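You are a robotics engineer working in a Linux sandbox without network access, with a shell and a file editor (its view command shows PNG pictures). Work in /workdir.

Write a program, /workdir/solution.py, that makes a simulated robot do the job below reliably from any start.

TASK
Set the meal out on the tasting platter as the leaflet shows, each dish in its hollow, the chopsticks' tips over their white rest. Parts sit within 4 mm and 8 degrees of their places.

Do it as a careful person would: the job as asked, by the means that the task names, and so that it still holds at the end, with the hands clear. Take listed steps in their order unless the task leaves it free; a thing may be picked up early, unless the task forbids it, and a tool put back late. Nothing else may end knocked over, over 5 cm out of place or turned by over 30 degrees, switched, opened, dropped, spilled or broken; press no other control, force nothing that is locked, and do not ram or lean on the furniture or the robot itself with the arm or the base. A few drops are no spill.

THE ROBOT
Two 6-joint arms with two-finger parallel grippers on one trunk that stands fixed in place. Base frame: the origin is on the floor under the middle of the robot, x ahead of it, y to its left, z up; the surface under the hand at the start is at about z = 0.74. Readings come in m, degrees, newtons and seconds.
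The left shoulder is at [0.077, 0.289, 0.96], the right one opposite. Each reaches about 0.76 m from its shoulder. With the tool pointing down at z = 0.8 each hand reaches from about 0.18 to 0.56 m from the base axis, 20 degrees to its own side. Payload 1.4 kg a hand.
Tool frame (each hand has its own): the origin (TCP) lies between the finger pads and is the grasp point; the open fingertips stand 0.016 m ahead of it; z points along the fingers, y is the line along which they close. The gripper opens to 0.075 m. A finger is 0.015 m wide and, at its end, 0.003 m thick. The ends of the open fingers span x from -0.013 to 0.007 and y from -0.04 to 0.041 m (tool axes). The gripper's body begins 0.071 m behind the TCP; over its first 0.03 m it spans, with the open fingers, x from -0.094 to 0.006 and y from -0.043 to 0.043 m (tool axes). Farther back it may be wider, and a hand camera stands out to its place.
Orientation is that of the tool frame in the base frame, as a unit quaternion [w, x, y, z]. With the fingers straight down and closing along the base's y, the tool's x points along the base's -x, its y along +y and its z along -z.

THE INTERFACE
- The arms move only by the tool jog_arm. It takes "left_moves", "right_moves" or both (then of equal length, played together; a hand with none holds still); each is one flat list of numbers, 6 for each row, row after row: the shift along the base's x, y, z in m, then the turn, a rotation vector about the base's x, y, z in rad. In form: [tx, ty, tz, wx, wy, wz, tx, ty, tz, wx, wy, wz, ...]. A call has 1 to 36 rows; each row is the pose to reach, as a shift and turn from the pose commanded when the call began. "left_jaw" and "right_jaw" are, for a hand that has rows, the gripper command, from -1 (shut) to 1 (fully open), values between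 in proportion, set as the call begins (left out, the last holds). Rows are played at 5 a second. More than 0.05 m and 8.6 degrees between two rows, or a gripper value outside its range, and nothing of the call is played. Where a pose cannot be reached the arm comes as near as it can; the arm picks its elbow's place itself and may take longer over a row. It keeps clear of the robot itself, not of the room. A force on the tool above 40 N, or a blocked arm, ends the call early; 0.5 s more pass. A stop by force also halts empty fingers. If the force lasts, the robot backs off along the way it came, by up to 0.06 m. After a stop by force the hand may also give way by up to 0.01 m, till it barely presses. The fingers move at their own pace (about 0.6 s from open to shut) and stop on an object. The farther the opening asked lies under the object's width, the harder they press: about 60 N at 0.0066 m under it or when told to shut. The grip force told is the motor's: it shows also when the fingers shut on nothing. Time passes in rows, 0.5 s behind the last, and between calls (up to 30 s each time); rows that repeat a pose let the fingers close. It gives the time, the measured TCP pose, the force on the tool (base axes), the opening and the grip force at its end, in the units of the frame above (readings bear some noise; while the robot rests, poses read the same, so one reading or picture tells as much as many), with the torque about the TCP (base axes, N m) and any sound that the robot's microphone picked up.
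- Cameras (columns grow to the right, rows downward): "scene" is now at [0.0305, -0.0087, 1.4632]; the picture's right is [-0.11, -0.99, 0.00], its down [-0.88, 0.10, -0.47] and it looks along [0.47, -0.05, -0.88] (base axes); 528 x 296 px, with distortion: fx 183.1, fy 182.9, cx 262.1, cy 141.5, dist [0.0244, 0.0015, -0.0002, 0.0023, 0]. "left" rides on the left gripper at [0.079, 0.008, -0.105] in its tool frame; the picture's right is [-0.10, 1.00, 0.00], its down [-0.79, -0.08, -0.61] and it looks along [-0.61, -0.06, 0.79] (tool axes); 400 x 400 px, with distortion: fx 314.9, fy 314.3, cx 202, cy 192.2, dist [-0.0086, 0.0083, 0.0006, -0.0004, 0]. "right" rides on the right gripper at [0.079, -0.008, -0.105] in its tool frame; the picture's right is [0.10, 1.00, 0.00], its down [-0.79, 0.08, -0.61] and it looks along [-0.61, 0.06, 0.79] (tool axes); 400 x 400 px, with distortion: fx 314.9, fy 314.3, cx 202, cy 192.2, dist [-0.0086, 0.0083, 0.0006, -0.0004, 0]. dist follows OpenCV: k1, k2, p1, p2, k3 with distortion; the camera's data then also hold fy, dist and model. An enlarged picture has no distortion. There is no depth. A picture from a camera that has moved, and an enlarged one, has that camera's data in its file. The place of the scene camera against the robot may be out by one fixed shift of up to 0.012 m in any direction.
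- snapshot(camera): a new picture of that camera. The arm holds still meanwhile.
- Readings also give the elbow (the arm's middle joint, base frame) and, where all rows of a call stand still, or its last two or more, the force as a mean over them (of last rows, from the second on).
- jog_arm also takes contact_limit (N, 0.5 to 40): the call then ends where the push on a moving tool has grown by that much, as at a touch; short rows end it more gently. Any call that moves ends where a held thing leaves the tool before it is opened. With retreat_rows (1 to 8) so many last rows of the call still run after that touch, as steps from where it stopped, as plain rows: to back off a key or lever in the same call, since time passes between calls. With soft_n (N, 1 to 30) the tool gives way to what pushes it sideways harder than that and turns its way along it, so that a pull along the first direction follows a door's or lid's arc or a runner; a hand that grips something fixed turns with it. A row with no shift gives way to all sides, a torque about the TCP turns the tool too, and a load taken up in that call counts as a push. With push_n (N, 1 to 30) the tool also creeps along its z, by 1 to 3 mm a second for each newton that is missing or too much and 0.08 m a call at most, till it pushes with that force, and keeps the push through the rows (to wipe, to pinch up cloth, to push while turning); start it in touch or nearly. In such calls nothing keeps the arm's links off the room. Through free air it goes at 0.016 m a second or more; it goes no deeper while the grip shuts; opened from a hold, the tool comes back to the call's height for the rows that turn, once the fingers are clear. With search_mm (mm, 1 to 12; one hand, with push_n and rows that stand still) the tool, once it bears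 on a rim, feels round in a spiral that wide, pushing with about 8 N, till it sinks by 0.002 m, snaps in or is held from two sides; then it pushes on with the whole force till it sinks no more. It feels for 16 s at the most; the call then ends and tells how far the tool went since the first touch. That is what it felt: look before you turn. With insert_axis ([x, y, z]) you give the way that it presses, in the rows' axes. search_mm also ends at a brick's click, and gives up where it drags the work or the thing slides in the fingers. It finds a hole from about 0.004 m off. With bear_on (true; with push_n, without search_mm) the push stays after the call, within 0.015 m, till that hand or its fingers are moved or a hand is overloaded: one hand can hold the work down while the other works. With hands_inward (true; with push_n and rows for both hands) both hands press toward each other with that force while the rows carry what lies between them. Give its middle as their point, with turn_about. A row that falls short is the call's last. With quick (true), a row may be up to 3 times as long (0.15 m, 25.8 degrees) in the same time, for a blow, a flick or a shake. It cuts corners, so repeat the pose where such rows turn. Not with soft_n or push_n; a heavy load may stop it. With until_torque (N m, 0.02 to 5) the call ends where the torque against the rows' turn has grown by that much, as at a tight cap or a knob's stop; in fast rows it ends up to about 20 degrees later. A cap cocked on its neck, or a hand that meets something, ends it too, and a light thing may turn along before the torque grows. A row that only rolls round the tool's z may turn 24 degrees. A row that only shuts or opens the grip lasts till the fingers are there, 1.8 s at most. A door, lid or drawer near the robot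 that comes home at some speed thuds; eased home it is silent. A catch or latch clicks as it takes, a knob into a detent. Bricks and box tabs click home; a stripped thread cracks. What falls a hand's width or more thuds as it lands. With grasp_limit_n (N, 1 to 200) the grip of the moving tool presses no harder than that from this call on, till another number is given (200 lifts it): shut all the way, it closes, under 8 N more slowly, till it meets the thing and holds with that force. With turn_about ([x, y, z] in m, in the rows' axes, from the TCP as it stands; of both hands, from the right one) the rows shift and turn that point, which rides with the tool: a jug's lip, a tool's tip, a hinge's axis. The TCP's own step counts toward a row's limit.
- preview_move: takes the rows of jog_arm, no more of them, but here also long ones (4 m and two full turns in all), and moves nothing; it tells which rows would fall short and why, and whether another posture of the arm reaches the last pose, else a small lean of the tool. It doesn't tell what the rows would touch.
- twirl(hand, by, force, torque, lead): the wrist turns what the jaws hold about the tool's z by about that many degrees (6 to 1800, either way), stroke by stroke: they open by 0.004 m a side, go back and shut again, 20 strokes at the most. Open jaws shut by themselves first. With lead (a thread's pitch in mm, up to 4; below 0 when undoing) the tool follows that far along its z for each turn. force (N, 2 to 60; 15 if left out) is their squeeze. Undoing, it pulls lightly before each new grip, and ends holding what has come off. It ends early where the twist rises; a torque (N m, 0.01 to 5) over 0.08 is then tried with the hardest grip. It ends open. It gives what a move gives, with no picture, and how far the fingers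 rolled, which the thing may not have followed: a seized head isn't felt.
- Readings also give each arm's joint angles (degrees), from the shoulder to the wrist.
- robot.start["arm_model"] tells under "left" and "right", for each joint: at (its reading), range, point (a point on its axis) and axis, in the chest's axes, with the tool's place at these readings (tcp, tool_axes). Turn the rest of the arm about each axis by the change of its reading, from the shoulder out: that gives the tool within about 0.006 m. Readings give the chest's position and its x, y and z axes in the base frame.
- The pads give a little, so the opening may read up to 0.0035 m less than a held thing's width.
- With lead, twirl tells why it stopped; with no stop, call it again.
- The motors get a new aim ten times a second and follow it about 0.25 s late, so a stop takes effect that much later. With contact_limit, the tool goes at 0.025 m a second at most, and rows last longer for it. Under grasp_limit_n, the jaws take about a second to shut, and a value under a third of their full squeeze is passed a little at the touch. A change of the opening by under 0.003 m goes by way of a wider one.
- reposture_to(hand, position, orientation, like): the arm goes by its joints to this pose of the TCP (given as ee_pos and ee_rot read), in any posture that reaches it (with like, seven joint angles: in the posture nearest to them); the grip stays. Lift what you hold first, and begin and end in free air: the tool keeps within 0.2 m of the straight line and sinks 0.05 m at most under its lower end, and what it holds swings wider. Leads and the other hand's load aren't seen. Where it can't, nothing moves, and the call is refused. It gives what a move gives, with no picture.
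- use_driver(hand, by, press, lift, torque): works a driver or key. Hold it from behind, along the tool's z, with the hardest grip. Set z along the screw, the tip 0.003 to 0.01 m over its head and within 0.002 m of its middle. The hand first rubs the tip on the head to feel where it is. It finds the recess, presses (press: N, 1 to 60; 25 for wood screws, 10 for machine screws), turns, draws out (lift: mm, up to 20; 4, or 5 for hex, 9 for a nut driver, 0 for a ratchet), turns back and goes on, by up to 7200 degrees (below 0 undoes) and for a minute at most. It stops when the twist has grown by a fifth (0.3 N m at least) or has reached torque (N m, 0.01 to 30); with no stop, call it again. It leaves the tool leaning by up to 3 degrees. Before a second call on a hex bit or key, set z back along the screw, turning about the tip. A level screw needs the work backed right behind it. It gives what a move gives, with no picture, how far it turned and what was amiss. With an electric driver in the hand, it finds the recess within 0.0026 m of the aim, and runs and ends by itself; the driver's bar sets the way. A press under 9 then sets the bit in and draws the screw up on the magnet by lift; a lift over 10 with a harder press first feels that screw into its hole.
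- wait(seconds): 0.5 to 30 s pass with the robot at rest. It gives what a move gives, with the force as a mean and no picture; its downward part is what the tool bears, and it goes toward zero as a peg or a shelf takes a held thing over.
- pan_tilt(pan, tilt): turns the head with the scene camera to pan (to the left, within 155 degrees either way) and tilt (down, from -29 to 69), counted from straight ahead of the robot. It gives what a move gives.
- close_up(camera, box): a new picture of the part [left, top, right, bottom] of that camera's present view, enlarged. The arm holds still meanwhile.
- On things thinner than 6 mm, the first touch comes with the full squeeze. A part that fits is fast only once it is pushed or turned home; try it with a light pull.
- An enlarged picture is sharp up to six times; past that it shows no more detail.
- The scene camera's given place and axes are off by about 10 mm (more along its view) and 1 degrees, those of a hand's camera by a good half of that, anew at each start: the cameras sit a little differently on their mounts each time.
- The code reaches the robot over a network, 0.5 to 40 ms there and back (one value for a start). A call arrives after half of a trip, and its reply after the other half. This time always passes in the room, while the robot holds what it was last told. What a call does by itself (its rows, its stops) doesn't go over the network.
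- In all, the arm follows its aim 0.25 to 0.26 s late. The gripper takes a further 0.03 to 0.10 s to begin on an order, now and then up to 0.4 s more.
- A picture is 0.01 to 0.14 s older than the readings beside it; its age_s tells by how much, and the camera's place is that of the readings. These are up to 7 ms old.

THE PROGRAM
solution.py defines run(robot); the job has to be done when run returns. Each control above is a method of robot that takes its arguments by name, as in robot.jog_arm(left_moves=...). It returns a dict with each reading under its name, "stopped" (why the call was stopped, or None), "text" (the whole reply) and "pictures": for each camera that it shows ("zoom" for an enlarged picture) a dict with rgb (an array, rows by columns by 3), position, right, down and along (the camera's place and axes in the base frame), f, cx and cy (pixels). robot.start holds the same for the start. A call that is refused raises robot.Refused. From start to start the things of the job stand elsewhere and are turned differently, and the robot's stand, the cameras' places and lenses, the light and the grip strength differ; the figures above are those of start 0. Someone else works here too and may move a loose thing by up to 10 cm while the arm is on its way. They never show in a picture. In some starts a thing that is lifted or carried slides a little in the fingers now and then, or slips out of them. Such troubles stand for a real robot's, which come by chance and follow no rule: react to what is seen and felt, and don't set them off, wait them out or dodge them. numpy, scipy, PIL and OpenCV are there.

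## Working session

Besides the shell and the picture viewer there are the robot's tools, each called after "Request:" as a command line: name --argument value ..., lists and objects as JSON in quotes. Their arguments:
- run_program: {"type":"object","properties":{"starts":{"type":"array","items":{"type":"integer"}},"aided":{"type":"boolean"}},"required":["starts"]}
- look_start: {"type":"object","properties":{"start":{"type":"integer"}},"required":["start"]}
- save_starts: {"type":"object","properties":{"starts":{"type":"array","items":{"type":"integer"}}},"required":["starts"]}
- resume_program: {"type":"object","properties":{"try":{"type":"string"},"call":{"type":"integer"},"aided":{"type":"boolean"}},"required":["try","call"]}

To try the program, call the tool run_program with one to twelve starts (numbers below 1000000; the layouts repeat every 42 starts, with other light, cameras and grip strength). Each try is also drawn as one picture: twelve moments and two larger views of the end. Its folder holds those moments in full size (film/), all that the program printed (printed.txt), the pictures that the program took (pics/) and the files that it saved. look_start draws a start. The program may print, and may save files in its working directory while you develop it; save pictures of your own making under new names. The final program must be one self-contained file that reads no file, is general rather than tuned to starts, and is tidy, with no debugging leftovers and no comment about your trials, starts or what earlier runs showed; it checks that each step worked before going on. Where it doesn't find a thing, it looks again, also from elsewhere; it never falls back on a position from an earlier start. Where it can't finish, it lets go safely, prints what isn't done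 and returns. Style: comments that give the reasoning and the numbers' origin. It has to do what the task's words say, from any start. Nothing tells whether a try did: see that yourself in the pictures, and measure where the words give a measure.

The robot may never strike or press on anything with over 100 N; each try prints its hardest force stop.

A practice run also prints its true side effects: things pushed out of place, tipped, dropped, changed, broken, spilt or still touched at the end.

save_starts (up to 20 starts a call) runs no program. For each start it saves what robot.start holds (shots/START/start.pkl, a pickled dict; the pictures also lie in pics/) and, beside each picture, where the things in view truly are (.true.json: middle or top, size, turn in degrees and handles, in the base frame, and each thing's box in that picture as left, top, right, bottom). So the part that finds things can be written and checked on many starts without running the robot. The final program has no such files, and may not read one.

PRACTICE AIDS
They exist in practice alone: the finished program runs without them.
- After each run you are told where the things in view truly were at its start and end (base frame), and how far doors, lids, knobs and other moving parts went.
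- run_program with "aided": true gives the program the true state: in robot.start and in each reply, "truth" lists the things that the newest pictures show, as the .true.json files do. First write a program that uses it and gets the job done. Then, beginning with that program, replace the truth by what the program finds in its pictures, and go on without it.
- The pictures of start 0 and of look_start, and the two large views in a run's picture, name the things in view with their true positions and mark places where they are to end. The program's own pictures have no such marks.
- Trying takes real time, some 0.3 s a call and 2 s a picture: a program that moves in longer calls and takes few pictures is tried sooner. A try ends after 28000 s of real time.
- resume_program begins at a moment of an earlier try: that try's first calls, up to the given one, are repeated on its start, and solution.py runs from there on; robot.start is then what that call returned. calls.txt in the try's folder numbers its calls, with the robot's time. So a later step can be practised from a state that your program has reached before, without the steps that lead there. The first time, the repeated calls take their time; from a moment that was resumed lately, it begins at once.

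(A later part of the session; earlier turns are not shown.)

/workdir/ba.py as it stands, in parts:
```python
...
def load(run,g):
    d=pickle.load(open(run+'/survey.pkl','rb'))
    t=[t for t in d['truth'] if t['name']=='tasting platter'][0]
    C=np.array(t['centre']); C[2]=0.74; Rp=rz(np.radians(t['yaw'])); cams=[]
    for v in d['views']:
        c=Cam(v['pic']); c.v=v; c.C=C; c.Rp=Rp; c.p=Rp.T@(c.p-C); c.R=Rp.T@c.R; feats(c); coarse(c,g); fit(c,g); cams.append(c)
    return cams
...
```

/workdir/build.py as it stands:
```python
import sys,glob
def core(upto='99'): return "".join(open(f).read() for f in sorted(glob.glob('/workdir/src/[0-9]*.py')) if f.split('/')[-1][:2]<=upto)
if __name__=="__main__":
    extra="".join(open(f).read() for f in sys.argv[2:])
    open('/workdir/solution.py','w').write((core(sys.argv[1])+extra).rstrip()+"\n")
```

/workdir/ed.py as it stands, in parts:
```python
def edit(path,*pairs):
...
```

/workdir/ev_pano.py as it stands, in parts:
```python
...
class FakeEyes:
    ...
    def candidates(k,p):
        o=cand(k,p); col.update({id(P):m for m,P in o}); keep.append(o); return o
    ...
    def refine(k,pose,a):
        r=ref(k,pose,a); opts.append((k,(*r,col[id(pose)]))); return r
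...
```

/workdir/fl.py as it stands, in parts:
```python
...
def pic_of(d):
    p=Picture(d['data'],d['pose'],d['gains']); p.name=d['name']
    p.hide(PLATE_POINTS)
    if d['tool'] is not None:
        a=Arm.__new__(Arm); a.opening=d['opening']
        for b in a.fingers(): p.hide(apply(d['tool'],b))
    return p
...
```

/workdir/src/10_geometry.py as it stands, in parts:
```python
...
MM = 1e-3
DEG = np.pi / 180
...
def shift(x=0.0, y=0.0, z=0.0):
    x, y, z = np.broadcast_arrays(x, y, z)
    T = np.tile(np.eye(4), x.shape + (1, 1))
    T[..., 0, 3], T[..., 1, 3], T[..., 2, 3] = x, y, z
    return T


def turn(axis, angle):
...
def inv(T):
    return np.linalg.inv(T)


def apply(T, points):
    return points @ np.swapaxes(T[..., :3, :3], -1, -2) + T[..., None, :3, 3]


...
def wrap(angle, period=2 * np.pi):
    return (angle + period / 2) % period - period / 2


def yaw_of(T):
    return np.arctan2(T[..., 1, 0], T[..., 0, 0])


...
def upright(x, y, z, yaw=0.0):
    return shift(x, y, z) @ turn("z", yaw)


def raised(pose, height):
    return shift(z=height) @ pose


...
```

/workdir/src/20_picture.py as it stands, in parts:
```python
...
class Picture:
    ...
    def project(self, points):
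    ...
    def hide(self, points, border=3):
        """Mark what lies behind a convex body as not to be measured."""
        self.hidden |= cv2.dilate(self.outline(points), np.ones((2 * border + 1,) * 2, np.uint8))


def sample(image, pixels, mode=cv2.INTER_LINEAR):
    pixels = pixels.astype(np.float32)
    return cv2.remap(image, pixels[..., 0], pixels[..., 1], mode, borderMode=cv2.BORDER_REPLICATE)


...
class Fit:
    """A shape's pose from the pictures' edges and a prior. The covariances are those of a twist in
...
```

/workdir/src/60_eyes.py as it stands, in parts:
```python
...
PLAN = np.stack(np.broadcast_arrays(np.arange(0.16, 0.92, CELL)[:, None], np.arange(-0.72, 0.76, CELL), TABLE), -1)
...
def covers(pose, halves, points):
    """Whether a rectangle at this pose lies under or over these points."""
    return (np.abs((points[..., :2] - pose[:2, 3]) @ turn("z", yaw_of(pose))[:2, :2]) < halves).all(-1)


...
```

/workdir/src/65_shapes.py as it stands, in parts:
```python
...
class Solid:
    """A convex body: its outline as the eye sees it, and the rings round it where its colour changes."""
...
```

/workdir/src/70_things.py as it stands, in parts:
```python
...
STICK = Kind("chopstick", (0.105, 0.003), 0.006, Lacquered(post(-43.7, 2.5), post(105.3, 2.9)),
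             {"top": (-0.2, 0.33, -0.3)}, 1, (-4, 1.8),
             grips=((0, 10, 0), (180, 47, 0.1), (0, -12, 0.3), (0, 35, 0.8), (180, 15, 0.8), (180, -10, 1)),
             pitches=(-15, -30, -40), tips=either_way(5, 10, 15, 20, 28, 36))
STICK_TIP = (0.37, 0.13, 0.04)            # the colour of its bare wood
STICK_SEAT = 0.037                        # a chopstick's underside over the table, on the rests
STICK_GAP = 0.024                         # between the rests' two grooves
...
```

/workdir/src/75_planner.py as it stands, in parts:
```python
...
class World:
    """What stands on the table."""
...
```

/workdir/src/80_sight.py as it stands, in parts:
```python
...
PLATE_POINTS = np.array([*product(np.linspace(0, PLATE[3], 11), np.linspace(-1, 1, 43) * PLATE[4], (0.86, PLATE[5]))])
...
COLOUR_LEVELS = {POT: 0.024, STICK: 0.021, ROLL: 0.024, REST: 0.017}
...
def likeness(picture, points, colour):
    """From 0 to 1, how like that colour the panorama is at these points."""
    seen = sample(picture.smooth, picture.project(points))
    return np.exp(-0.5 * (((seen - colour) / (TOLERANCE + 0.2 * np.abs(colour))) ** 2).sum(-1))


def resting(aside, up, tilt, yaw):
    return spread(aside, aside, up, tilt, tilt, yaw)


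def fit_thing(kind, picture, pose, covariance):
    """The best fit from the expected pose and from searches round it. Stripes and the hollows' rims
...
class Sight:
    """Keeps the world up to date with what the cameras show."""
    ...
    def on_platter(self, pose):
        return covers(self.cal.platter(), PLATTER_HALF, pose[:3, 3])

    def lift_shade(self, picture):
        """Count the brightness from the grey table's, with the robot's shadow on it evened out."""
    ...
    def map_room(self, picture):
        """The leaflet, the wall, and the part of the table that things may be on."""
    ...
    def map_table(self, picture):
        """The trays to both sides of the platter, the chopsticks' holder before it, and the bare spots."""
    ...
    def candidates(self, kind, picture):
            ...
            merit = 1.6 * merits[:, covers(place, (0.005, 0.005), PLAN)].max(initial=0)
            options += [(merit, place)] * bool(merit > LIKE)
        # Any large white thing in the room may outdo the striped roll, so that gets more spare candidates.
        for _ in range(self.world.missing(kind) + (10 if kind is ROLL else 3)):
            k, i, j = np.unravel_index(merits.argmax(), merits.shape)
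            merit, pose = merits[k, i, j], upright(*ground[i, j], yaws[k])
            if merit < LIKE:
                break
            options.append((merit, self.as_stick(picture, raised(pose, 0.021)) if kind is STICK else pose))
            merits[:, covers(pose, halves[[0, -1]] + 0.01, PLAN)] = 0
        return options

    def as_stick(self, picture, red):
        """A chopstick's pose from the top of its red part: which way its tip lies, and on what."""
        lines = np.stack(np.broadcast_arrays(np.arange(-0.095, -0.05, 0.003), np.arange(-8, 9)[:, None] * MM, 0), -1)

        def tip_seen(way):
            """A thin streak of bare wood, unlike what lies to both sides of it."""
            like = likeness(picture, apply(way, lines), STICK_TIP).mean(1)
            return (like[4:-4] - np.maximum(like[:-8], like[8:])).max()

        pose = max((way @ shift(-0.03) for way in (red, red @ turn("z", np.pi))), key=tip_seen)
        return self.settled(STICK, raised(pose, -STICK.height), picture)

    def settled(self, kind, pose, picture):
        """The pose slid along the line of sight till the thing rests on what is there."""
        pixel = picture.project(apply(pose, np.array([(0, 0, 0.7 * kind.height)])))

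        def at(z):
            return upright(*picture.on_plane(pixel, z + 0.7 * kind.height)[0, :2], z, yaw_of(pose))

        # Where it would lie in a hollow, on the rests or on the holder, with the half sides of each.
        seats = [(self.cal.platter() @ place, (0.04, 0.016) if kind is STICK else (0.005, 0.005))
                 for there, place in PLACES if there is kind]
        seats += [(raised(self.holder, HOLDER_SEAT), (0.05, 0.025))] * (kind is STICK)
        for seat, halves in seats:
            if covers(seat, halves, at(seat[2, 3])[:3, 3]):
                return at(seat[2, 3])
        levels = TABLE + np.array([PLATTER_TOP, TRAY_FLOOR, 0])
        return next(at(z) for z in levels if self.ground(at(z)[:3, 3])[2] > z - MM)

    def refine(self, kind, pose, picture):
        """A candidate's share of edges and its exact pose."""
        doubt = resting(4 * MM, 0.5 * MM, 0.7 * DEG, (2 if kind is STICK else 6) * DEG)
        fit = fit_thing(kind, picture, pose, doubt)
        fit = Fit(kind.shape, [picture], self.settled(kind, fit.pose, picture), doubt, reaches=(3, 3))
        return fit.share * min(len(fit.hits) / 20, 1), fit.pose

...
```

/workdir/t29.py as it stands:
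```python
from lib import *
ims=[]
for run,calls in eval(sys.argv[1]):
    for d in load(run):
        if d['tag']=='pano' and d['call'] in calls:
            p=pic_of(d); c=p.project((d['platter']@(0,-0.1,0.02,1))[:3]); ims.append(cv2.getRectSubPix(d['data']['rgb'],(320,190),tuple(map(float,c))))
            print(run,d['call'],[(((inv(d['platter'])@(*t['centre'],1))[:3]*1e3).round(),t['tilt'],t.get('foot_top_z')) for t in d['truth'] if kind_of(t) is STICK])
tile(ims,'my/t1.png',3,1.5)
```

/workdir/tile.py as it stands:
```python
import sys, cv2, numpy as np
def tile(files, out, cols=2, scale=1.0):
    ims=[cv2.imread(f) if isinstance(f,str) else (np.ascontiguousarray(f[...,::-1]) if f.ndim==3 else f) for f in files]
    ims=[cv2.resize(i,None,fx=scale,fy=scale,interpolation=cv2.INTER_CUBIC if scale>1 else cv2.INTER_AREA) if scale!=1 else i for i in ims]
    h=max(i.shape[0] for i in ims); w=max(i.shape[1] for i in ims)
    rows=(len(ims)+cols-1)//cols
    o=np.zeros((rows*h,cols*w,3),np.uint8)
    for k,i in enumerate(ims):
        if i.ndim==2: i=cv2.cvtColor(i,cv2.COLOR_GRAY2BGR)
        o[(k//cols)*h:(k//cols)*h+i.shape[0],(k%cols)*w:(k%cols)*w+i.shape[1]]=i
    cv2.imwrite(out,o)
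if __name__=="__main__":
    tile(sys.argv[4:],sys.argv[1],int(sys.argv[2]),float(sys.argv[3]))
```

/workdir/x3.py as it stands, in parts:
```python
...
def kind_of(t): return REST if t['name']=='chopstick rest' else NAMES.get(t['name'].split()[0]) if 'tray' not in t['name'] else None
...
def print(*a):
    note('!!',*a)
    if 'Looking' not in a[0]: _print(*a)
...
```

```bash
cd /workdir && cat src/65_shapes.py src/20_picture.py
```

```text
# ---------------------------------------------------------------- the things' outlines

class Solid:
    """A convex body: its outline as the eye sees it, and the rings round it where its colour changes."""

    CONTRAST = np.array([0.07, 0.022, 0.022])         # a step in each channel that stands out of the grain
    FEWEST = 1                                        # points on one side of the outline

    def __init__(self, *rings, seams=(), clear=False):
        self.corners, self.seams, self.clear = np.concatenate(rings), seams, clear

    def edges(self, eye):
        toward = unit(self.corners.mean(0) - eye)
        across = unit(np.cross(toward, (0.6, 0.8, 0.01)))
        rays = self.corners - eye
        flat = rays @ np.c_[across, np.cross(toward, across)] / (rays @ toward)[:, None] * (rays @ toward).mean()
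        order = cv2.convexHull(np.float32(flat), returnPoints=False)[:, 0]
        starts, runs = self.corners[order], self.corners[np.roll(order, -1)] - self.corners[order]
        lengths = np.linalg.norm(flat[np.roll(order, -1)] - flat[order], axis=1)
        counts = np.maximum(np.round(lengths / (3 * MM)).astype(int), self.FEWEST * (lengths > 1.5 * MM))
        side = np.repeat(np.arange(len(order)), counts)
        points = starts[side] + runs[side] * np.concatenate([(np.arange(n) + 0.5) / max(n, 1) for n in counts])[:, None]
        parts = [(points, unit(runs[side]), unit(np.cross(runs[side], toward)))]
        for seam in self.seams:
            along = unit(np.roll(seam, -1, 0) - np.roll(seam, 1, 0))
            outward = np.cross(along, (0, 0, 1))
            seen = self.clear | ((unit(eye - seam) * outward).sum(1) > 0.12)
            parts.append((seam[seen], along[seen], outward[seen]))
        points, along, outward = (np.concatenate(part) for part in zip(*parts))
        keep = self.solid(points)
        return points[keep], along[keep], outward[keep], (np.arange(len(points)) >= len(side))[keep].astype(int)

    def solid(self, points):
        return np.ones(len(points), bool)

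    def score(self, profiles, kind):
        return np.linalg.norm((beside(profiles, -2) - beside(profiles, 2)) / self.CONTRAST, axis=-1)


class Grooved(Solid):
    """The white rest, whose top is cut by two grooves."""

    FEWEST = 3

    def solid(self, points):
        return (points[:, 2] < 0.0205) | (np.abs(np.abs(points[:, 1]) - 0.012) > 0.0065)


class Lacquered(Solid):
    """The red part of a chopstick. Nothing else near it is so far from green."""

    FEWEST = 12

    def score(self, profiles, kind):
        return rise(profiles, 2) / 0.035


class Reframed:
    """A shape that stands at a pose in another frame."""

    def __init__(self, shape, pose):
        self.shape, self.pose, self.score, self.corners = shape, pose, shape.score, apply(pose, shape.corners)

    def edges(self, eye):
        points, along, outward, kind = self.shape.edges(apply(inv(self.pose), eye[None])[0])
        return apply(self.pose, points), along @ self.pose[:3, :3].T, outward @ self.pose[:3, :3].T, kind


def circle(radius, z):
    return (radius * ring(36) + (0, 0, z)) * MM


def square(half, corner, z):
    directions = ring(72)[:, :2]
    points = half * directions / np.abs(directions).max(1, keepdims=True)
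    core = np.clip(points, corner - half, half - corner)
    return np.c_[core + corner * unit(points - core), np.full(72, z)] * MM


def loaf(half_x, half_y, half_z, z, power=3.3):
    """A superellipsoid: between an ellipsoid and a box."""
    section = ring(24)[:, ::-1]
    section = section / np.linalg.norm(section, power, axis=1, keepdims=True) * (0, half_y, half_z)
    return [(section * (1 - abs(x) ** power) ** (1 / power) + (x * half_x, 0, z)) * MM
            for x in 0.999 * np.sin(np.linspace(-1, 1, 17) * np.pi / 2)]


def post(x, half):
    return (box_corners(0, half, -half, half) + (x, 0, 3)) * MM


def drum(bottom, top):
    return Solid(circle(bottom, -0.7), circle(top, 23.4), seams=[circle(top, 23.4)])


# ---------------------------------------------------------------- pictures

class Picture:
    """A picture with the true pose of its camera (as far as known) and with its colour cast removed."""

    def __init__(self, data, pose, gains):
        self.pose = pose
        self.focal = np.array([data["f"], data.get("fy", data["f"])])
        self.centre = np.array([data["cx"], data["cy"]])
        self.distortion = np.array(data.get("dist", np.zeros(5)), float)
        self.raw = data["rgb"].astype(np.float32)
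        self.size = np.array(self.raw.shape[1::-1])
        self.hidden = np.zeros(self.raw.shape[:2], np.uint8)
        self.balance(gains)

    def balance(self, gains):
        """Channels: log brightness, warmth (red over blue) and greenness. The last two are the
        same in light and shade; the 20 added to the sum keeps them calm in the dark."""
        r, g, b = np.moveaxis(cv2.GaussianBlur(np.float32(self.raw * gains), (0, 0), 0.8), -1, 0)
        total = r + g + b + 20
        self.colour = np.dstack([np.log(total), (r - b) / total, (2 * g - r - b) / total])

    @property
    def eye(self):
        return self.pose[:3, 3]

    def depth(self, points):
        return (points - self.eye) @ self.pose[:3, 2]

    def project(self, points):
        d = (points - self.eye) @ self.pose[:3, :3]
        x, y = np.moveaxis(d[..., :2] / np.maximum(d[..., 2:], 0.005), -1, 0)
        k1, k2, p1, p2, k3 = self.distortion
        r = np.minimum(x * x + y * y, 3.0)
        radial = 1 + r * (k1 + r * (k2 + r * k3))
        bent = np.stack([x * radial + 2 * p1 * x * y + p2 * (r + 2 * x * x),
                         y * radial + p1 * (r + 2 * y * y) + 2 * p2 * x * y], -1)
        return bent * self.focal + self.centre

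    def on_plane(self, pixels, z):
        """Where the rays through these pixels meet the level plane at height z."""
        xy = ((np.asarray(pixels, float) - self.centre) / self.focal).reshape(-1, 1, 2)
        xy = cv2.undistortPoints(xy, np.eye(3), self.distortion)[:, 0]
        rays = np.c_[xy, np.ones(len(xy))] @ self.pose[:3, :3].T
        return self.eye + rays * ((z - self.eye[2]) / np.minimum(rays[:, 2:], -1e-3))

    def inside(self, pixels, border=0):
        return ((pixels >= border) & (pixels <= self.size - 1 - border)).all(-1)

    def outline(self, points):
        """Mask of the convex body with these corners."""
        mask = np.zeros_like(self.hidden)
        points = points[self.depth(points) > 0.01]
        if len(points) > 2:
            corners = np.clip(self.project(points), -4000, 4000)
            cv2.fillConvexPoly(mask, cv2.convexHull(np.round(corners).astype(np.int32)), 1)
        return mask

    def hide(self, points, border=3):
        """Mark what lies behind a convex body as not to be measured."""
        self.hidden |= cv2.dilate(self.outline(points), np.ones((2 * border + 1,) * 2, np.uint8))


def sample(image, pixels, mode=cv2.INTER_LINEAR):
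    pixels = pixels.astype(np.float32)
    return cv2.remap(image, pixels[..., 0], pixels[..., 1], mode, borderMode=cv2.BORDER_REPLICATE)


# ---------------------------------------------------------------- fitting a shape's edges
# A shape tells, for a given eye, points on its visible edges, each with the edge's direction, the
# way out of the shape and a kind. It also scores colour profiles that cross those edges.

STEP = 0.5                                # pixels between the samples of a profile
FLANK = 6                                 # samples that a score needs on each side


class Edges:
    """The edges of a shape at a pose as one picture shows them, and their scores across."""

    def __init__(self, shape, pose, picture, reach):
        self.picture = picture
        local, along, outward, kind = shape.edges(apply(inv(pose), picture.eye[None])[0])
        points = apply(pose, local)
        pixels = picture.project(points)
        keep = picture.inside(pixels, 3) & (picture.depth(points) > 0.03)
        keep[keep] = picture.hidden[tuple(np.round(pixels[keep, ::-1]).astype(int).T)] == 0
        self.local, self.pixels, self.kind = local[keep], pixels[keep], kind[keep]
        along = picture.project(apply(pose, self.local + MM * along[keep])) - self.pixels
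        outward = picture.project(apply(pose, self.local + MM * outward[keep])) - self.pixels
        normals = unit(along[:, ::-1] * [1, -1])
        self.normals = normals * np.where((normals * outward).sum(1) < 0, -1, 1)[:, None]
        n = int(np.ceil(reach / STEP))
        self.offsets = np.arange(-n, n + 1) * STEP
        self.scores = np.zeros((len(self.local), 2 * n + 1))
        if keep.any():
            across = np.arange(-n - FLANK, n + FLANK + 1) * STEP
            line = self.pixels[:, None] + self.normals[:, None] * across[:, None]
            # Averaging along the edge calms grain and speckles.
            aside = self.normals[:, None, ::-1] * [1, -1]
            profiles = np.mean([sample(picture.colour, line + k * aside) for k in (-1.2, 0, 1.2)], 0)
            blocked = (sample(picture.hidden, line, cv2.INTER_NEAREST) > 0) | ~picture.inside(line)
            self.scores = shape.score(profiles, self.kind) * ~blocked[:, FLANK:-FLANK]
        self.jacobian = np.stack(
            [((picture.project(apply(pose @ twist(1e-5 * e), self.local)) - self.pixels) * self.normals).sum(1)
             for e in np.eye(6)], 1) / 1e-5

    def peaks(self, expected, width):
        """For each point the offset of the best edge near the expected one, and its score."""
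        near = np.exp(-0.5 * ((self.offsets - expected[:, None]) / width) ** 2)
        s = self.scores
        is_peak = np.zeros(s.shape, bool)
        is_peak[:, 1:-1] = (s[:, 1:-1] >= s[:, :-2]) & (s[:, 1:-1] > s[:, 2:])
        rated = np.where(is_peak, np.sqrt(np.clip(s, 0, 9)) * near, 0)
        rows = np.arange(len(s))
        j = np.clip(rated.argmax(1), 1, s.shape[1] - 2)
        a, b, c = s[rows, j - 1], s[rows, j], s[rows, j + 1]
        fine = np.clip(0.5 * (a - c) / np.minimum(a - 2 * b + c, -1e-9), -0.5, 0.5)
        return self.offsets[j] + fine * STEP, np.where(is_peak[rows, j], b, 0)


def beside(profiles, k):
    """The profiles' values k samples outward of each place that is scored."""
    return profiles[:, FLANK + k:profiles.shape[1] - FLANK + k]


def rise(profiles, channel):
    """The step outward in warmth or greenness. Weighted by brightness, the step's blur is centred on
    the edge whatever the background is."""
    light = np.exp(profiles[..., 0])
    weighted = profiles[..., channel] * light
    return (beside(weighted, 2) - beside(weighted, -2)) / beside(light, -4)


class Fit:
    """A shape's pose from the pictures' edges and a prior. The covariances are those of a twist in
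    the shape's own frame."""

    PIXEL_NOISE = 1.2                     # well over the scatter, since neighbours err together

    def __init__(self, shape, pictures, pose, covariance, start=None, reaches=(6, 4, 3, 3)):
        prior, self.pose = np.linalg.inv(covariance), pose if start is None else start
        for reach in reaches:
            self.edges = [Edges(shape, self.pose, picture, reach) for picture in pictures]
            J = np.concatenate([e.jacobian for e in self.edges])
            drift = untwist(inv(pose) @ self.pose)
            step = np.zeros(6)
            for width in (reach, reach / 2, reach / 3):
                found, score = np.concatenate([e.peaks(e.jacobian @ step, width) for e in self.edges], 1)
                for _ in range(3):
                    miss = found - J @ step
                    weight = np.clip(score - 0.5, 0, 1) / (1 + (1.5 * miss / width) ** 2) ** 2
                    self.information = (J.T * weight) @ J / self.PIXEL_NOISE ** 2
                    pull = (J.T * weight) @ found / self.PIXEL_NOISE ** 2
                    step = np.linalg.solve(self.information + prior, pull - prior @ drift)
            self.pose = self.pose @ twist(step)
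        self.covariance = np.linalg.inv(self.information + prior)
        self.kind = np.concatenate([e.kind for e in self.edges])
        self.hits = (np.abs(found - J @ step) < 1.2) & (score > 1)
        self.share = self.hits.mean() if len(self.hits) else 0.0


def search(shape, picture, pose, covariance, tries=1500):
    """The pose within the prior's spread whose edges collect the highest score: random
    poses, drawn ever closer round the best ones while the scores are blurred less and less."""
    rng = np.random.default_rng(0)
    root = np.linalg.cholesky(covariance)
    edges = Edges(shape, pose, picture, 1)
    if len(edges.local) < 8:
        return pose
    sway = np.percentile(np.linalg.norm(edges.jacobian @ root, axis=1), 80)
    edges = Edges(shape, pose, picture, float(np.clip(3.5 * sway, 4, 60)))
    J, rows = edges.jacobian @ root, np.arange(len(edges.local))
    best, scale = np.zeros((1, 6)), 1.3
    while True:
        blur = max(0.2 * sway * scale, 1.0)
        evidence = cv2.dilate(np.float32(np.clip(edges.scores, 0, 2)), np.ones((1, 2 * int(blur) + 1)))
        evidence = cv2.GaussianBlur(evidence, (2 * int(3 * blur / STEP) + 1, 1), blur / STEP)
        guesses = np.r_[best, best[rng.integers(len(best), size=tries)] + scale * rng.normal(size=(tries, 6))]
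        columns = np.clip(np.round((guesses @ J.T - edges.offsets[0]) / STEP), 0, evidence.shape[1] - 1)
        merit = evidence[rows, columns.astype(int)].mean(1) - 0.006 * (guesses ** 2).sum(1)
        best = guesses[np.argsort(-merit)[:30]]
        if sway * scale < 1.5:
            return pose @ twist(root @ best[0])
        scale *= 0.5
```

```bash
cd /workdir && cat > t33.py <<'E'
# collect: for each true stick in recorded panoramas, a strip of the smooth picture along its fitted axis
from ev_pano import *
OUT=[]
for f in sorted(glob.glob('runs/*/data.pkl')):
    D=[d for d in pickle.load(open(f,'rb')) if d['tag'] in('pano','close')]; last=None
    for d,c in zip(D[4::2],D[5::2]):
        T=[t for t in d['truth'] if kind_of(t) is STICK]; key=np.array([t['centre'] for t in T])
        pl=[t for t in d['truth'] if t['name']=='tasting platter']
        if not T or not pl or last is not None and key.shape==last.shape and np.abs(key-last).max()<0.004: continue
        last=key; off=np.r_[d['platter'][:2,3]-pl[0]['centre'][:2],0]
        ey=FakeEyes(d['platter'],d['gains']); w=World(ey.cal); s=Sight(ey,w); p=pic_of(d); p.hide(PLATE_POINTS); s.lift_shade(p); s.map_room(p); s.map_table(p)
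        reds=[]; old=s.as_stick; s.as_stick=lambda pic,red:(reds.append(red),old(pic,red))[1]
        C=s.candidates(STICK,p)
        for t in T:
            true=upright(*(t['centre']+off-(0,0,0.003)),t['yaw']*DEG); mid=(true@(0.03,0,0,1))[:3]
            if not C: continue
            i=np.argmin([np.linalg.norm((P@(0.03,0,0,1))[:3]-mid) for _,P in C])
            if np.linalg.norm((C[i][1]@(0.03,0,0,1))[:3]-mid)>0.03: continue
            OUT.append(dict(run=f.split('/')[1],call=d['call'],true=true,red=reds[i],pose=C[i][1],z=t['centre'][2],d={k:d[k] for k in('data','pose','gains','name','platter')},c={k:c[k] for k in('data','pose','gains','name')},holder=s.holder,trays=s.trays))
pickle.dump(OUT,open('my/sticks.pkl','wb')); print(len(OUT))
for o in OUT:
    if abs(wrap(yaw_of(o['pose'])-yaw_of(o['true'])))>1: print('FLIP',o['run'],o['call'],o['z'])
E
time python3 t33.py
```

```text
214
FLIP 050_start9 423 0.78
real	1m33.472s
user	1m29.777s
sys	0m2.652s
```

```bash
cd /workdir && cat > t34.py <<'E'
from ev_pano import *
OUT=pickle.load(open('my/sticks.pkl','rb')); R=[]
xs=np.arange(-0.125,-0.03,0.001); ys=np.arange(-12,12.1,0.5)*MM
grid=np.stack(np.broadcast_arrays(xs,ys[:,None],0.003),-1)
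for o in OUT:
    d=o['d']; ey=FakeEyes(d['platter'],d['gains']); w=World(ey.cal); s=Sight(ey,w); p=pic_of(d); p.hide(PLATE_POINTS); s.lift_shade(p); s.holder=o['holder']; s.trays=o['trays']
    lines = np.stack(np.broadcast_arrays(np.arange(-0.095, -0.05, 0.003), np.arange(-8, 9)[:, None] * MM, 0), -1)
    def tip_seen(way):
        like = likeness(p, apply(way, lines), STICK_TIP).mean(1)
        return (like[4:-4] - np.maximum(like[:-8], like[8:])).max()
    ways=[way@shift(-0.03) for way in (o['red'],o['red']@turn('z',np.pi))]; ways.sort(key=lambda w:abs(wrap(yaw_of(w)-yaw_of(o['true']))))
    old=[tip_seen(w) for w in ways]
    pic=pic_of(o['c']) if s.on_platter(o['pose']) else p
    share,pose=s.refine(STICK,o['pose'],pic)
    ways=[pose,pose@shift(0.0616)@turn('z',np.pi)]; ways.sort(key=lambda w:abs(wrap(yaw_of(w)-yaw_of(o['true']))))
    R.append(dict(run=o['run'],call=o['call'],z=o['z'],old=old,share=share,strips=[sample(pic.colour,pic.project(apply(w,grid))) for w in ways],raw=[sample(pic.raw,pic.project(apply(w,grid))) for w in ways]))
pickle.dump(R,open('my/strips.pkl','wb'))
for r in sorted(R,key=lambda r:r['old'][0]-r['old'][1])[:12]: print(r['run'],r['call'],r['z'],np.round(r['old'],2),round(r['share'],2))
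E
time python3 t34.py
```

```text
050_start9 423 0.78 [0.06 0.06] 0.84
049_start12 61 0.761 [ 0. -0.] 0.99
040_start25 1057 0.78 [0.1  0.09] 1.0
049_start9 414 0.78 [0.09 0.07] 0.99
049_start9 520 0.78 [0.08 0.06] 1.0
049_start9 363 0.78 [0.09 0.06] 1.0
049_start9 414 0.784 [0.09 0.06] 0.91
049_start9 389 0.78 [0.11 0.06] 0.9
049_start9 438 0.78 [0.1  0.06] 1.0
047_start3 337 0.78 [0.15 0.07] 1.0
040_start25 1134 0.78 [0.18 0.09] 1.0
049_start10 330 0.761 [0.1  0.01] 1.0
real	0m34.417s
user	1m5.971s
sys	0m0.571s
```

```bash
cd /workdir && cat > t35.py <<'E'
from lib import *
R=pickle.load(open('my/strips.pkl','rb'))
xs=np.arange(-0.125,-0.03,0.001); ys=np.arange(-12,12.1,0.5)*MM
def ridge(s,a=-0.08,b=-0.05,k=8,sw=3):
    prof=s[:,(xs>a)&(xs<b)].mean(1)/Solid.CONTRAST
    l,r=prof[k:-k]-prof[:-2*k],prof[k:-k]-prof[2*k:]
    v=np.sqrt(np.maximum((l*r).sum(-1),0)); m=len(v)//2
    return v[m-sw:m+sw+1].max()
for k in (6,8,10):
  for a in(-0.07,-0.08,-0.095):
    V=np.array([[ridge(s,a=a,k=k) for s in r['strips']] for r in R]); o=np.argsort(V[:,0]-V[:,1])
    print(k,a,[(R[i]['run'][1:].replace('_start','/'),R[i]['z'],*V[i].round(1).tolist()) for i in o[:5]])
V=np.array([[ridge(s) for s in r['strips']] for r in R]); o=np.argsort(V[:,0]-V[:,1])
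o2=np.argsort([r['old'][0]-r['old'][1] for r in R])
tile([np.uint8(np.clip(x*1.2,0,255)) for i in [*o[:6],*o2[:4]] for x in R[i]['raw']],'my/t1.png',4,3)
E
python3 t35.py
```

```text
6 -0.07 [('50/5', 0.761, 1.2, 0.0), ('49/9', 0.78, 1.8, 0.0), ('49/10', 0.78, 1.9, 0.0), ('49/10', 0.784, 1.9, 0.0), ('49/9', 0.78, 3.0, 0.6)]
6 -0.08 [('50/5', 0.761, 1.2, 0.0), ('49/10', 0.78, 1.9, 0.0), ('49/10', 0.784, 1.9, 0.0), ('49/9', 0.78, 2.7, 0.0), ('49/9', 0.78, 3.3, 0.6)]
6 -0.095 [('50/5', 0.761, 0.8, 0.0), ('49/10', 0.78, 2.0, 0.0), ('49/10', 0.784, 2.0, 0.0), ('49/9', 0.784, 2.9, 0.0), ('49/9', 0.78, 3.5, 0.6)]
8 -0.07 [('50/5', 0.761, 1.7, 0.0), ('49/10', 0.78, 2.3, 0.0), ('49/10', 0.784, 2.3, 0.0), ('49/9', 0.78, 3.3, 0.0), ('49/9', 0.78, 4.4, 1.0)]
8 -0.08 [('50/5', 0.761, 1.9, 0.0), ('49/10', 0.78, 2.6, 0.0), ('49/10', 0.784, 2.6, 0.0), ('49/9', 0.78, 4.6, 1.0), ('50/26', 0.78, 4.7, 1.1)]
8 -0.095 [('50/5', 0.761, 1.2, 0.0), ('49/10', 0.78, 2.9, 0.0), ('49/10', 0.784, 2.9, 0.0), ('50/26', 0.78, 4.3, 1.1), ('50/26', 0.78, 4.0, 0.7)]
10 -0.07 [('50/5', 0.761, 2.2, 0.0), ('49/10', 0.78, 2.3, 0.0), ('49/10', 0.784, 2.3, 0.0), ('49/9', 0.784, 4.0, 0.7), ('50/26', 0.78, 4.6, 1.0)]
10 -0.08 [('50/5', 0.761, 2.3, 0.0), ('50/26', 0.78, 4.1, 1.1), ('49/10', 0.78, 3.1, 0.0), ('49/10', 0.784, 3.1, 0.0), ('50/26', 0.78, 4.9, 1.6)]
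10 -0.095 [('50/5', 0.761, 1.5, 0.0), ('50/26', 0.78, 3.6, 1.3), ('50/26', 0.78, 4.2, 1.7), ('49/9', 0.78, 4.0, 0.9), ('50/5', 0.743, 4.1, 1.0)]
```

View /workdir/my/t1.png

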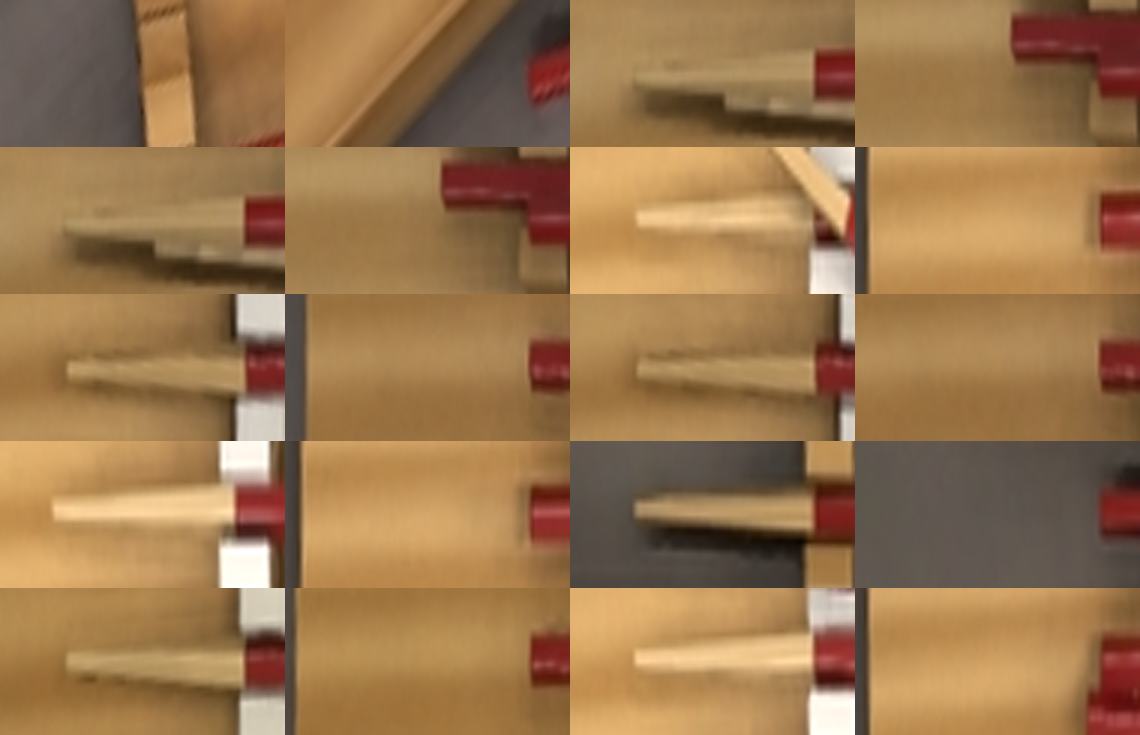

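```bash
cd /workdir && cat > t36.py <<'E'
from ev_pano import *
OUT=pickle.load(open('my/sticks.pkl','rb')); V={}
for o in OUT:
    p=pic_of(o['d'])
    ways=[way@shift(-0.03) for way in (o['red'],o['red']@turn('z',np.pi))]; ways.sort(key=lambda w:abs(wrap(yaw_of(w)-yaw_of(o['true']))))
    for a,b,k,n in [(-0.085,-0.055,4,8),(-0.085,-0.055,5,10),(-0.095,-0.05,5,10),(-0.09,-0.06,5,10),(-0.09,-0.06,4,9)]:
        lines = np.stack(np.broadcast_arrays(np.arange(a,b, 0.002), np.arange(-n, n+1)[:, None] * MM, 0), -1)
        def tip_seen(way):
            across=np.median(sample(p.colour,p.project(apply(way,lines))),1)/Solid.CONTRAST
            return np.sqrt(max(((across[k:-k]-across[:-2*k])*(across[k:-k]-across[2*k:])).sum(1).max(),0))
        V.setdefault((a,b,k,n),[]).append([tip_seen(w) for w in ways])
for key,v in V.items():
    v=np.array(v); o=np.argsort(v[:,0]/(v[:,1]+0.5)); print(key,[(OUT[i]['run'][1:].replace('_start','/'),OUT[i]['call'],OUT[i]['z'],*v[i].round(1).tolist()) for i in o[:5]])
E
python3 t36.py
```

```text
(-0.085, -0.055, 4, 8) [('49/10', 382, 0.78, 0.8, 9.7), ('49/10', 382, 0.784, 0.8, 9.7), ('49/12', 313, 0.767, 4.7, 3.4), ('49/9', 414, 0.784, 2.4, 1.0), ('49/9', 520, 0.78, 3.4, 1.0)]
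(-0.085, -0.055, 5, 10) [('49/10', 382, 0.78, 1.2, 12.6), ('49/10', 382, 0.784, 1.2, 12.6), ('50/5', 332, 0.761, 9.6, 8.4), ('49/12', 313, 0.767, 4.6, 3.7), ('49/9', 414, 0.784, 2.9, 1.4)]
(-0.095, -0.05, 5, 10) [('49/10', 382, 0.78, 1.2, 3.4), ('49/10', 382, 0.784, 1.2, 3.4), ('50/5', 332, 0.761, 8.6, 8.6), ('49/12', 313, 0.767, 4.7, 3.6), ('49/9', 414, 0.784, 2.8, 1.3)]
(-0.09, -0.06, 5, 10) [('50/5', 171, 0.761, 0.0, 0.0), ('49/10', 382, 0.78, 1.0, 1.4), ('49/10', 382, 0.784, 1.0, 1.4), ('49/12', 313, 0.767, 4.7, 3.5), ('50/9', 241, 0.773, 5.7, 3.5)]
(-0.09, -0.06, 4, 9) [('50/5', 171, 0.761, 0.0, 0.0), ('49/10', 382, 0.78, 0.4, 1.0), ('49/10', 382, 0.784, 0.4, 1.0), ('49/12', 313, 0.767, 4.9, 3.3), ('49/9', 414, 0.784, 2.3, 0.9)]
```

```bash
cd /workdir && cat > /tmp/e.py <<'E'
from ed import edit
edit('80',
("""            options.append((merit, self.as_stick(picture, raised(pose, 0.021)) if kind is STICK else pose))
            merits[:, covers(pose, halves[[0, -1]] + 0.01, PLAN)] = 0
""","""            merits[:, covers(pose, halves[[0, -1]] + 0.01, PLAN)] = 0
            if kind is STICK:
                pose = self.settled(kind, pose @ shift(-RED_MIDDLE, 0, COLOUR_LEVELS[kind] - kind.height), picture)
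            options.append((merit, pose))
"""),
(("    def as_stick(self, picture, red):","    def settled(self"),""),
("""(0.04, 0.016) if kind is STICK""","""(0.075, 0.016) if kind is STICK"""),
("""HOLDER_SEAT), (0.05, 0.025))]""","""HOLDER_SEAT), (0.09, 0.025))]"""),
("""        fit = fit_thing(kind, picture, pose, doubt)
        fit = Fit(kind.shape, [picture], self.settled(kind, fit.pose, picture), doubt, reaches=(3, 3))
""","""        pose = fit_thing(kind, picture, pose, doubt).pose
        if kind is STICK:
            pose = max((pose, pose @ shift(2 * RED_MIDDLE) @ turn("z", np.pi)), key=lambda way: tip_seen(picture, way))
        fit = Fit(kind.shape, [picture], self.settled(kind, pose, picture), doubt, reaches=(3, 3))
"""),
("""def resting(aside""",'''def tip_seen(picture, pose):
    """How clearly a thin streak, unlike what lies 4 mm to both sides, runs where a chopstick's bare tip
    would be. Greenness is left out, since by that the other chopstick's red would be such a streak."""
    lines = np.stack(np.broadcast_arrays(np.arange(-90, -50, 2), np.arange(-6, 7)[:, None], 3), -1) * MM
    across = (np.median(sample(picture.colour, picture.project(apply(pose, lines))), 1) / Solid.CONTRAST)[:, :2]
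    return ((across[4:-4] - across[:-8]) * (across[4:-4] - across[8:])).sum(1).max()


def resting(aside'''))
edit('70',("""STICK_TIP = (0.37, 0.13, 0.04)            # the colour of its bare wood
""","""RED_MIDDLE = 0.031                        # the middle of its red part, from its own
"""))
E
cat ed.py; cp -r src src_bak7; PYTHONPATH=. python3 /tmp/e.py; grep -n -B3 -A3 "def settled" src/80_sight.py
cat > t36.py <<'E'
from ev_pano import *
OUT=pickle.load(open('my/sticks.pkl','rb')); V=[]; H=[]
for o in OUT:
    d=o['d']; ey=FakeEyes(d['platter'],d['gains']); w=World(ey.cal); s=Sight(ey,w); p=pic_of(d); p.hide(PLATE_POINTS); s.lift_shade(p); s.holder=o['holder']; s.trays=o['trays']
    if abs(o['z']-0.761)<0.001: H.append((inv(s.holder)@o['true'])[:2,3])
    for flip in (0,np.pi):
        pose=s.settled(STICK,o['red']@turn('z',flip)@shift(-RED_MIDDLE,0,-STICK.height),p); pic=pic_of(o['c']) if s.on_platter(pose) else p
        share,pose=s.refine(STICK,pose,pic); e=(inv(o['true'])@pose)[:3,3]*1e3
        v=[np.sqrt(max(tip_seen(pic,w),0)) for w in (pose,pose@shift(2*RED_MIDDLE)@turn('z',np.pi))]; V.append((v[0]/(v[1]+.5),o['run'],o['call'],o['z'],np.round(v,1)))
        if np.abs(e).max()>4: print(o['run'],o['call'],o['z'],int(flip),e.round(),round(share,2),np.round(v,1))
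for v in sorted(V,key=lambda v:v[0])[:14:2]: print(*v[1:])
print(np.abs(H).max(0),np.percentile(np.abs(H),90,axis=0))
E
python3 t36.py
```

```text
def edit(path,*pairs):
    import glob
    path=glob.glob('/workdir/src/%s*'%path)[0] if path[:2].isdigit() else path
    s=open(path).read()
    for old,new in pairs:
        if isinstance(old,tuple):
            i=s.index(old[0]); old=s[i:(s.index(old[1],i) if old[1] else len(s))]
        assert s.count(old)==1,(path,old,s.count(old))
        s=s.replace(old,new)
    open(path,'w').write(s)
245-            options.append((merit, pose))
246-        return options
247-
248:    def settled(self, kind, pose, picture):
249-        """The pose slid along the line of sight till the thing rests on what is there."""
250-        pixel = picture.project(apply(pose, np.array([(0, 0, 0.7 * kind.height)])))
251-
047_start3 365 0.78 0 [-14.  11.   0.] 0.81 [7.8 0.7]
047_start3 365 0.78 3 [-14.  11.   0.] 0.81 [7.8 0.7]
049_start10 382 0.78 0 [-31.  -5.   0.] 0.72 [2.1 0. ]
049_start10 382 0.78 3 [-31.  -5.   0.] 0.72 [2.1 0. ]
049_start12 288 0.743 0 [ 2. -8. 18.] 0.56 [9.2 0.2]
049_start12 288 0.743 3 [ 2. -7. 18.] 0.65 [9.2 0. ]
049_start12 313 0.743 0 [ 2. -8. 18.] 0.59 [9.3 0.4]
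049_start12 313 0.743 3 [ 2. -8. 18.] 0.59 [9.3 0.3]
049_start12 386 0.743 0 [-1. -8. 18.] 0.58 [9.2 0. ]
049_start12 386 0.743 3 [ 2. -8. 18.] 0.59 [9.3 0.2]
049_start12 410 0.743 0 [-1. -8. 18.] 0.58 [9.2 0.2]
049_start12 410 0.743 3 [-1. -8. 18.] 0.59 [9.1 0.2]
049_start12 459 0.743 0 [-2. -8. 18.] 0.59 [9.3 0. ]
049_start12 459 0.743 3 [ 2. -8. 18.] 0.59 [9.2 0. ]
049_start9 389 0.78 0 [ -3.  -8. -15.] 0.68 [5.9 0.2]
049_start9 389 0.78 3 [ -3.  -8. -15.] 0.66 [5.9 0.2]
049_start9 414 0.784 3 [-5. 13. -4.] 0.99 [5. 1.]
050_start5 140 0.767 0 [-1.  2. -6.] 0.87 [13.2  0.1]
050_start5 140 0.767 3 [-1.  2. -6.] 0.87 [13.2  0.1]
050_start5 171 0.761 0 [29.  2.  0.] 0.47 [0. 0.]
050_start5 171 0.761 3 [29.  2.  0.] 0.44 [0. 0.]
050_start5 483 0.761 0 [27.  8.  0.] 0.73 [12.2  0. ]
050_start5 483 0.761 3 [27.  8.  0.] 0.73 [12.2  0. ]
050_start5 514 0.761 0 [28.  8.  0.] 0.72 [13.8  0. ]
050_start5 514 0.761 3 [28.  8.  0.] 0.73 [13.9  0. ]
050_start5 545 0.761 0 [27.  9.  0.] 0.73 [12.8  0. ]
050_start5 545 0.761 3 [27.  9.  0.] 0.73 [12.9  0. ]
050_start5 576 0.761 0 [27.  8.  0.] 0.73 [12.7  0. ]
050_start5 576 0.761 3 [27.  8.  0.] 0.73 [12.6  0. ]
050_start9 112 0.767 0 [ -5.   9. -24.] 0.85 [5.2 0. ]
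050_start9 112 0.767 3 [ -6.   9. -24.] 0.89 [5.1 0. ]
050_start9 241 0.773 0 [-3.  3. -8.] 0.98 [7.1 0. ]
050_start9 241 0.773 3 [-3.  3. -8.] 0.98 [7.1 0. ]
050_start9 274 0.77 0 [-2.  1. -5.] 0.93 [7.7 0. ]
050_start9 274 0.77 3 [-2.  1. -5.] 0.93 [7.7 0. ]
050_start9 308 0.777 0 [ -8.  -7. -12.] 0.85 [5.7 0.3]
050_start9 308 0.777 3 [ -3.  -6. -12.] 0.85 [6.  0.2]
050_start5 171 0.761 [0. 0.]
050_start26 222 0.78 [4.1 1.2]
050_start26 184 0.78 [4.1 1. ]
049_start12 410 0.784 [6.  1.7]
049_start9 389 0.78 [4.5 1.1]
049_start9 363 0.78 [5.  1.1]
049_start9 520 0.78 [3.9 0.7]
[0.02 0.02] [0.02 0.01]
```

```bash
cd /workdir && cat > /tmp/e.py <<'E'
from ed import edit
edit('80',
("""                pose = self.settled(kind, pose @ shift(-RED_MIDDLE, 0, COLOUR_LEVELS[kind] - kind.height), picture)
""","""                ways = end_for_end(pose @ shift(-RED_MIDDLE, 0, COLOUR_LEVELS[kind] - kind.height))
                pose = max((self.settled(kind, way, picture) for way in ways), key=lambda way: way[2, 3])
"""),
("""(0.075, 0.016) if kind is STICK""","""(0.04, 0.016) if kind is STICK"""),
("""HOLDER_SEAT), (0.09, 0.025))]""","""HOLDER_SEAT), (0.05, 0.025))]"""),
("""max((pose, pose @ shift(2 * RED_MIDDLE) @ turn("z", np.pi)), key""","""max(end_for_end(pose), key"""),
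("""def tip_seen(""",'''def end_for_end(pose):
    """The two poses of a chopstick that have the red part in the same place."""
    return pose, pose @ shift(2 * RED_MIDDLE) @ turn("z", np.pi)


def tip_seen('''))
edit('t36.py',("pose=s.settled(STICK,o['red']@turn('z',flip)@shift(-RED_MIDDLE,0,-STICK.height),p);","pose=max((s.settled(STICK,w,p) for w in end_for_end(o['red']@turn('z',flip)@shift(-RED_MIDDLE,0,-STICK.height))),key=lambda w:w[2,3]);"),("for flip in (0,np.pi):","for flip in (0,):"))
E
PYTHONPATH=. python3 /tmp/e.py; python3 t36.py | head -16;  python3 t29.py "[('047_start3',(337,365,)),('049_start10',(382,)),('049_start9',(389,414)),('049_start12',(410,))]"; grep -A12 -E "^337" runs/047_start3/log.txt | cut -c1-150 | head -30
```

```text
047_start3 365 0.78 0 [-14.  11.   0.] 0.81 [7.8 0.7]
049_start10 382 0.78 0 [-31.  -5.   0.] 0.72 [2.1 0. ]
049_start12 288 0.743 0 [ 2. -8. 18.] 0.56 [9.2 0.2]
049_start12 313 0.743 0 [ 2. -8. 18.] 0.59 [9.3 0.4]
049_start12 386 0.743 0 [-1. -8. 18.] 0.58 [9.2 0. ]
049_start12 410 0.743 0 [-1. -8. 18.] 0.58 [9.2 0.2]
049_start12 459 0.743 0 [-2. -8. 18.] 0.59 [9.3 0. ]
049_start9 389 0.78 0 [ -3.  -8. -15.] 0.68 [5.9 0.2]
050_start5 140 0.767 0 [-1.  2. -6.] 0.87 [13.2  0.1]
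050_start5 171 0.761 0 [29.  2.  0.] 0.44 [0. 0.]
050_start5 483 0.761 0 [27.  8.  0.] 0.73 [12.2  0. ]
050_start5 514 0.761 0 [28.  8.  0.] 0.73 [13.9  0. ]
050_start5 545 0.761 0 [27.  9.  0.] 0.73 [12.9  0. ]
050_start5 576 0.761 0 [27.  8.  0.] 0.73 [12.6  0. ]
050_start9 112 0.767 0 [ -5.   9. -24.] 0.85 [5.2 0. ]
050_start9 241 0.773 0 [-3.  3. -8.] 0.98 [7.1 0. ]
047_start3 337 [(array([ -0., -98.,  40.]), 0, [0.777, 0.783]), (array([ -73., -177.,   21.]), 0, [0.758, 0.764])]
047_start3 365 [(array([ -0., -98.,  40.]), 0, [0.777, 0.783]), (array([-14., -88.,  44.]), 90, [0.781, 0.787])]
049_start10 382 [(array([ -0., -98.,  40.]), 0, [0.777, 0.783]), (array([ -31., -104.,   44.]), 69, [0.779, 0.788])]
049_start9 389 [(array([ -3., -74.,  40.]), 0, [0.777, 0.783]), (array([  4., -50.,  40.]), 18, [0.764, 0.797])]
049_start9 414 [(array([ -3., -74.,  40.]), 0, [0.777, 0.783]), (array([  2., -86.,  44.]), 0, [0.781, 0.787])]
049_start12 410 [(array([  16., -133.,    3.]), 90, [0.74, 0.746]), (array([  0., -83.,  44.]), 0, [0.781, 0.787])]
337   => seen [-0.8 1.3 -0.1] 0d true [-0.6 1.1 0.0] tilt 0
337 --- chopstick [31.7 7.6] 0.13 left tilt 0
340  loc 0.99 [0.3 -1.4 -0.7]
342  loc 0.89 [0.7 -1.9 -0.5]
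347  held 0.98 1.00 d [0.5 -0.3 0.2] e [0.7 -0.5 -1.5] 0 
349 !! INJECT chopstick [39.6 1.3 80.7]
352  back_off open 0.00 [41.4 -1.2 85.1]
353 !! Looking again: injected slip
365 survey chopst [1.0 0.3 -3.8] 90 MISSING chopstick
365 !! LANDED ([0.391, -0.001, 0.78], 0) ([0.402, 0.012, 0.784], 90)
367 round
370 round chopstick [0.4 -0.9 -0.1]
370 --- chopstick [40.3 1.3] 11.24 right tilt 48
373  loc 0.84 [-2.2 1.3 -3.3]
```

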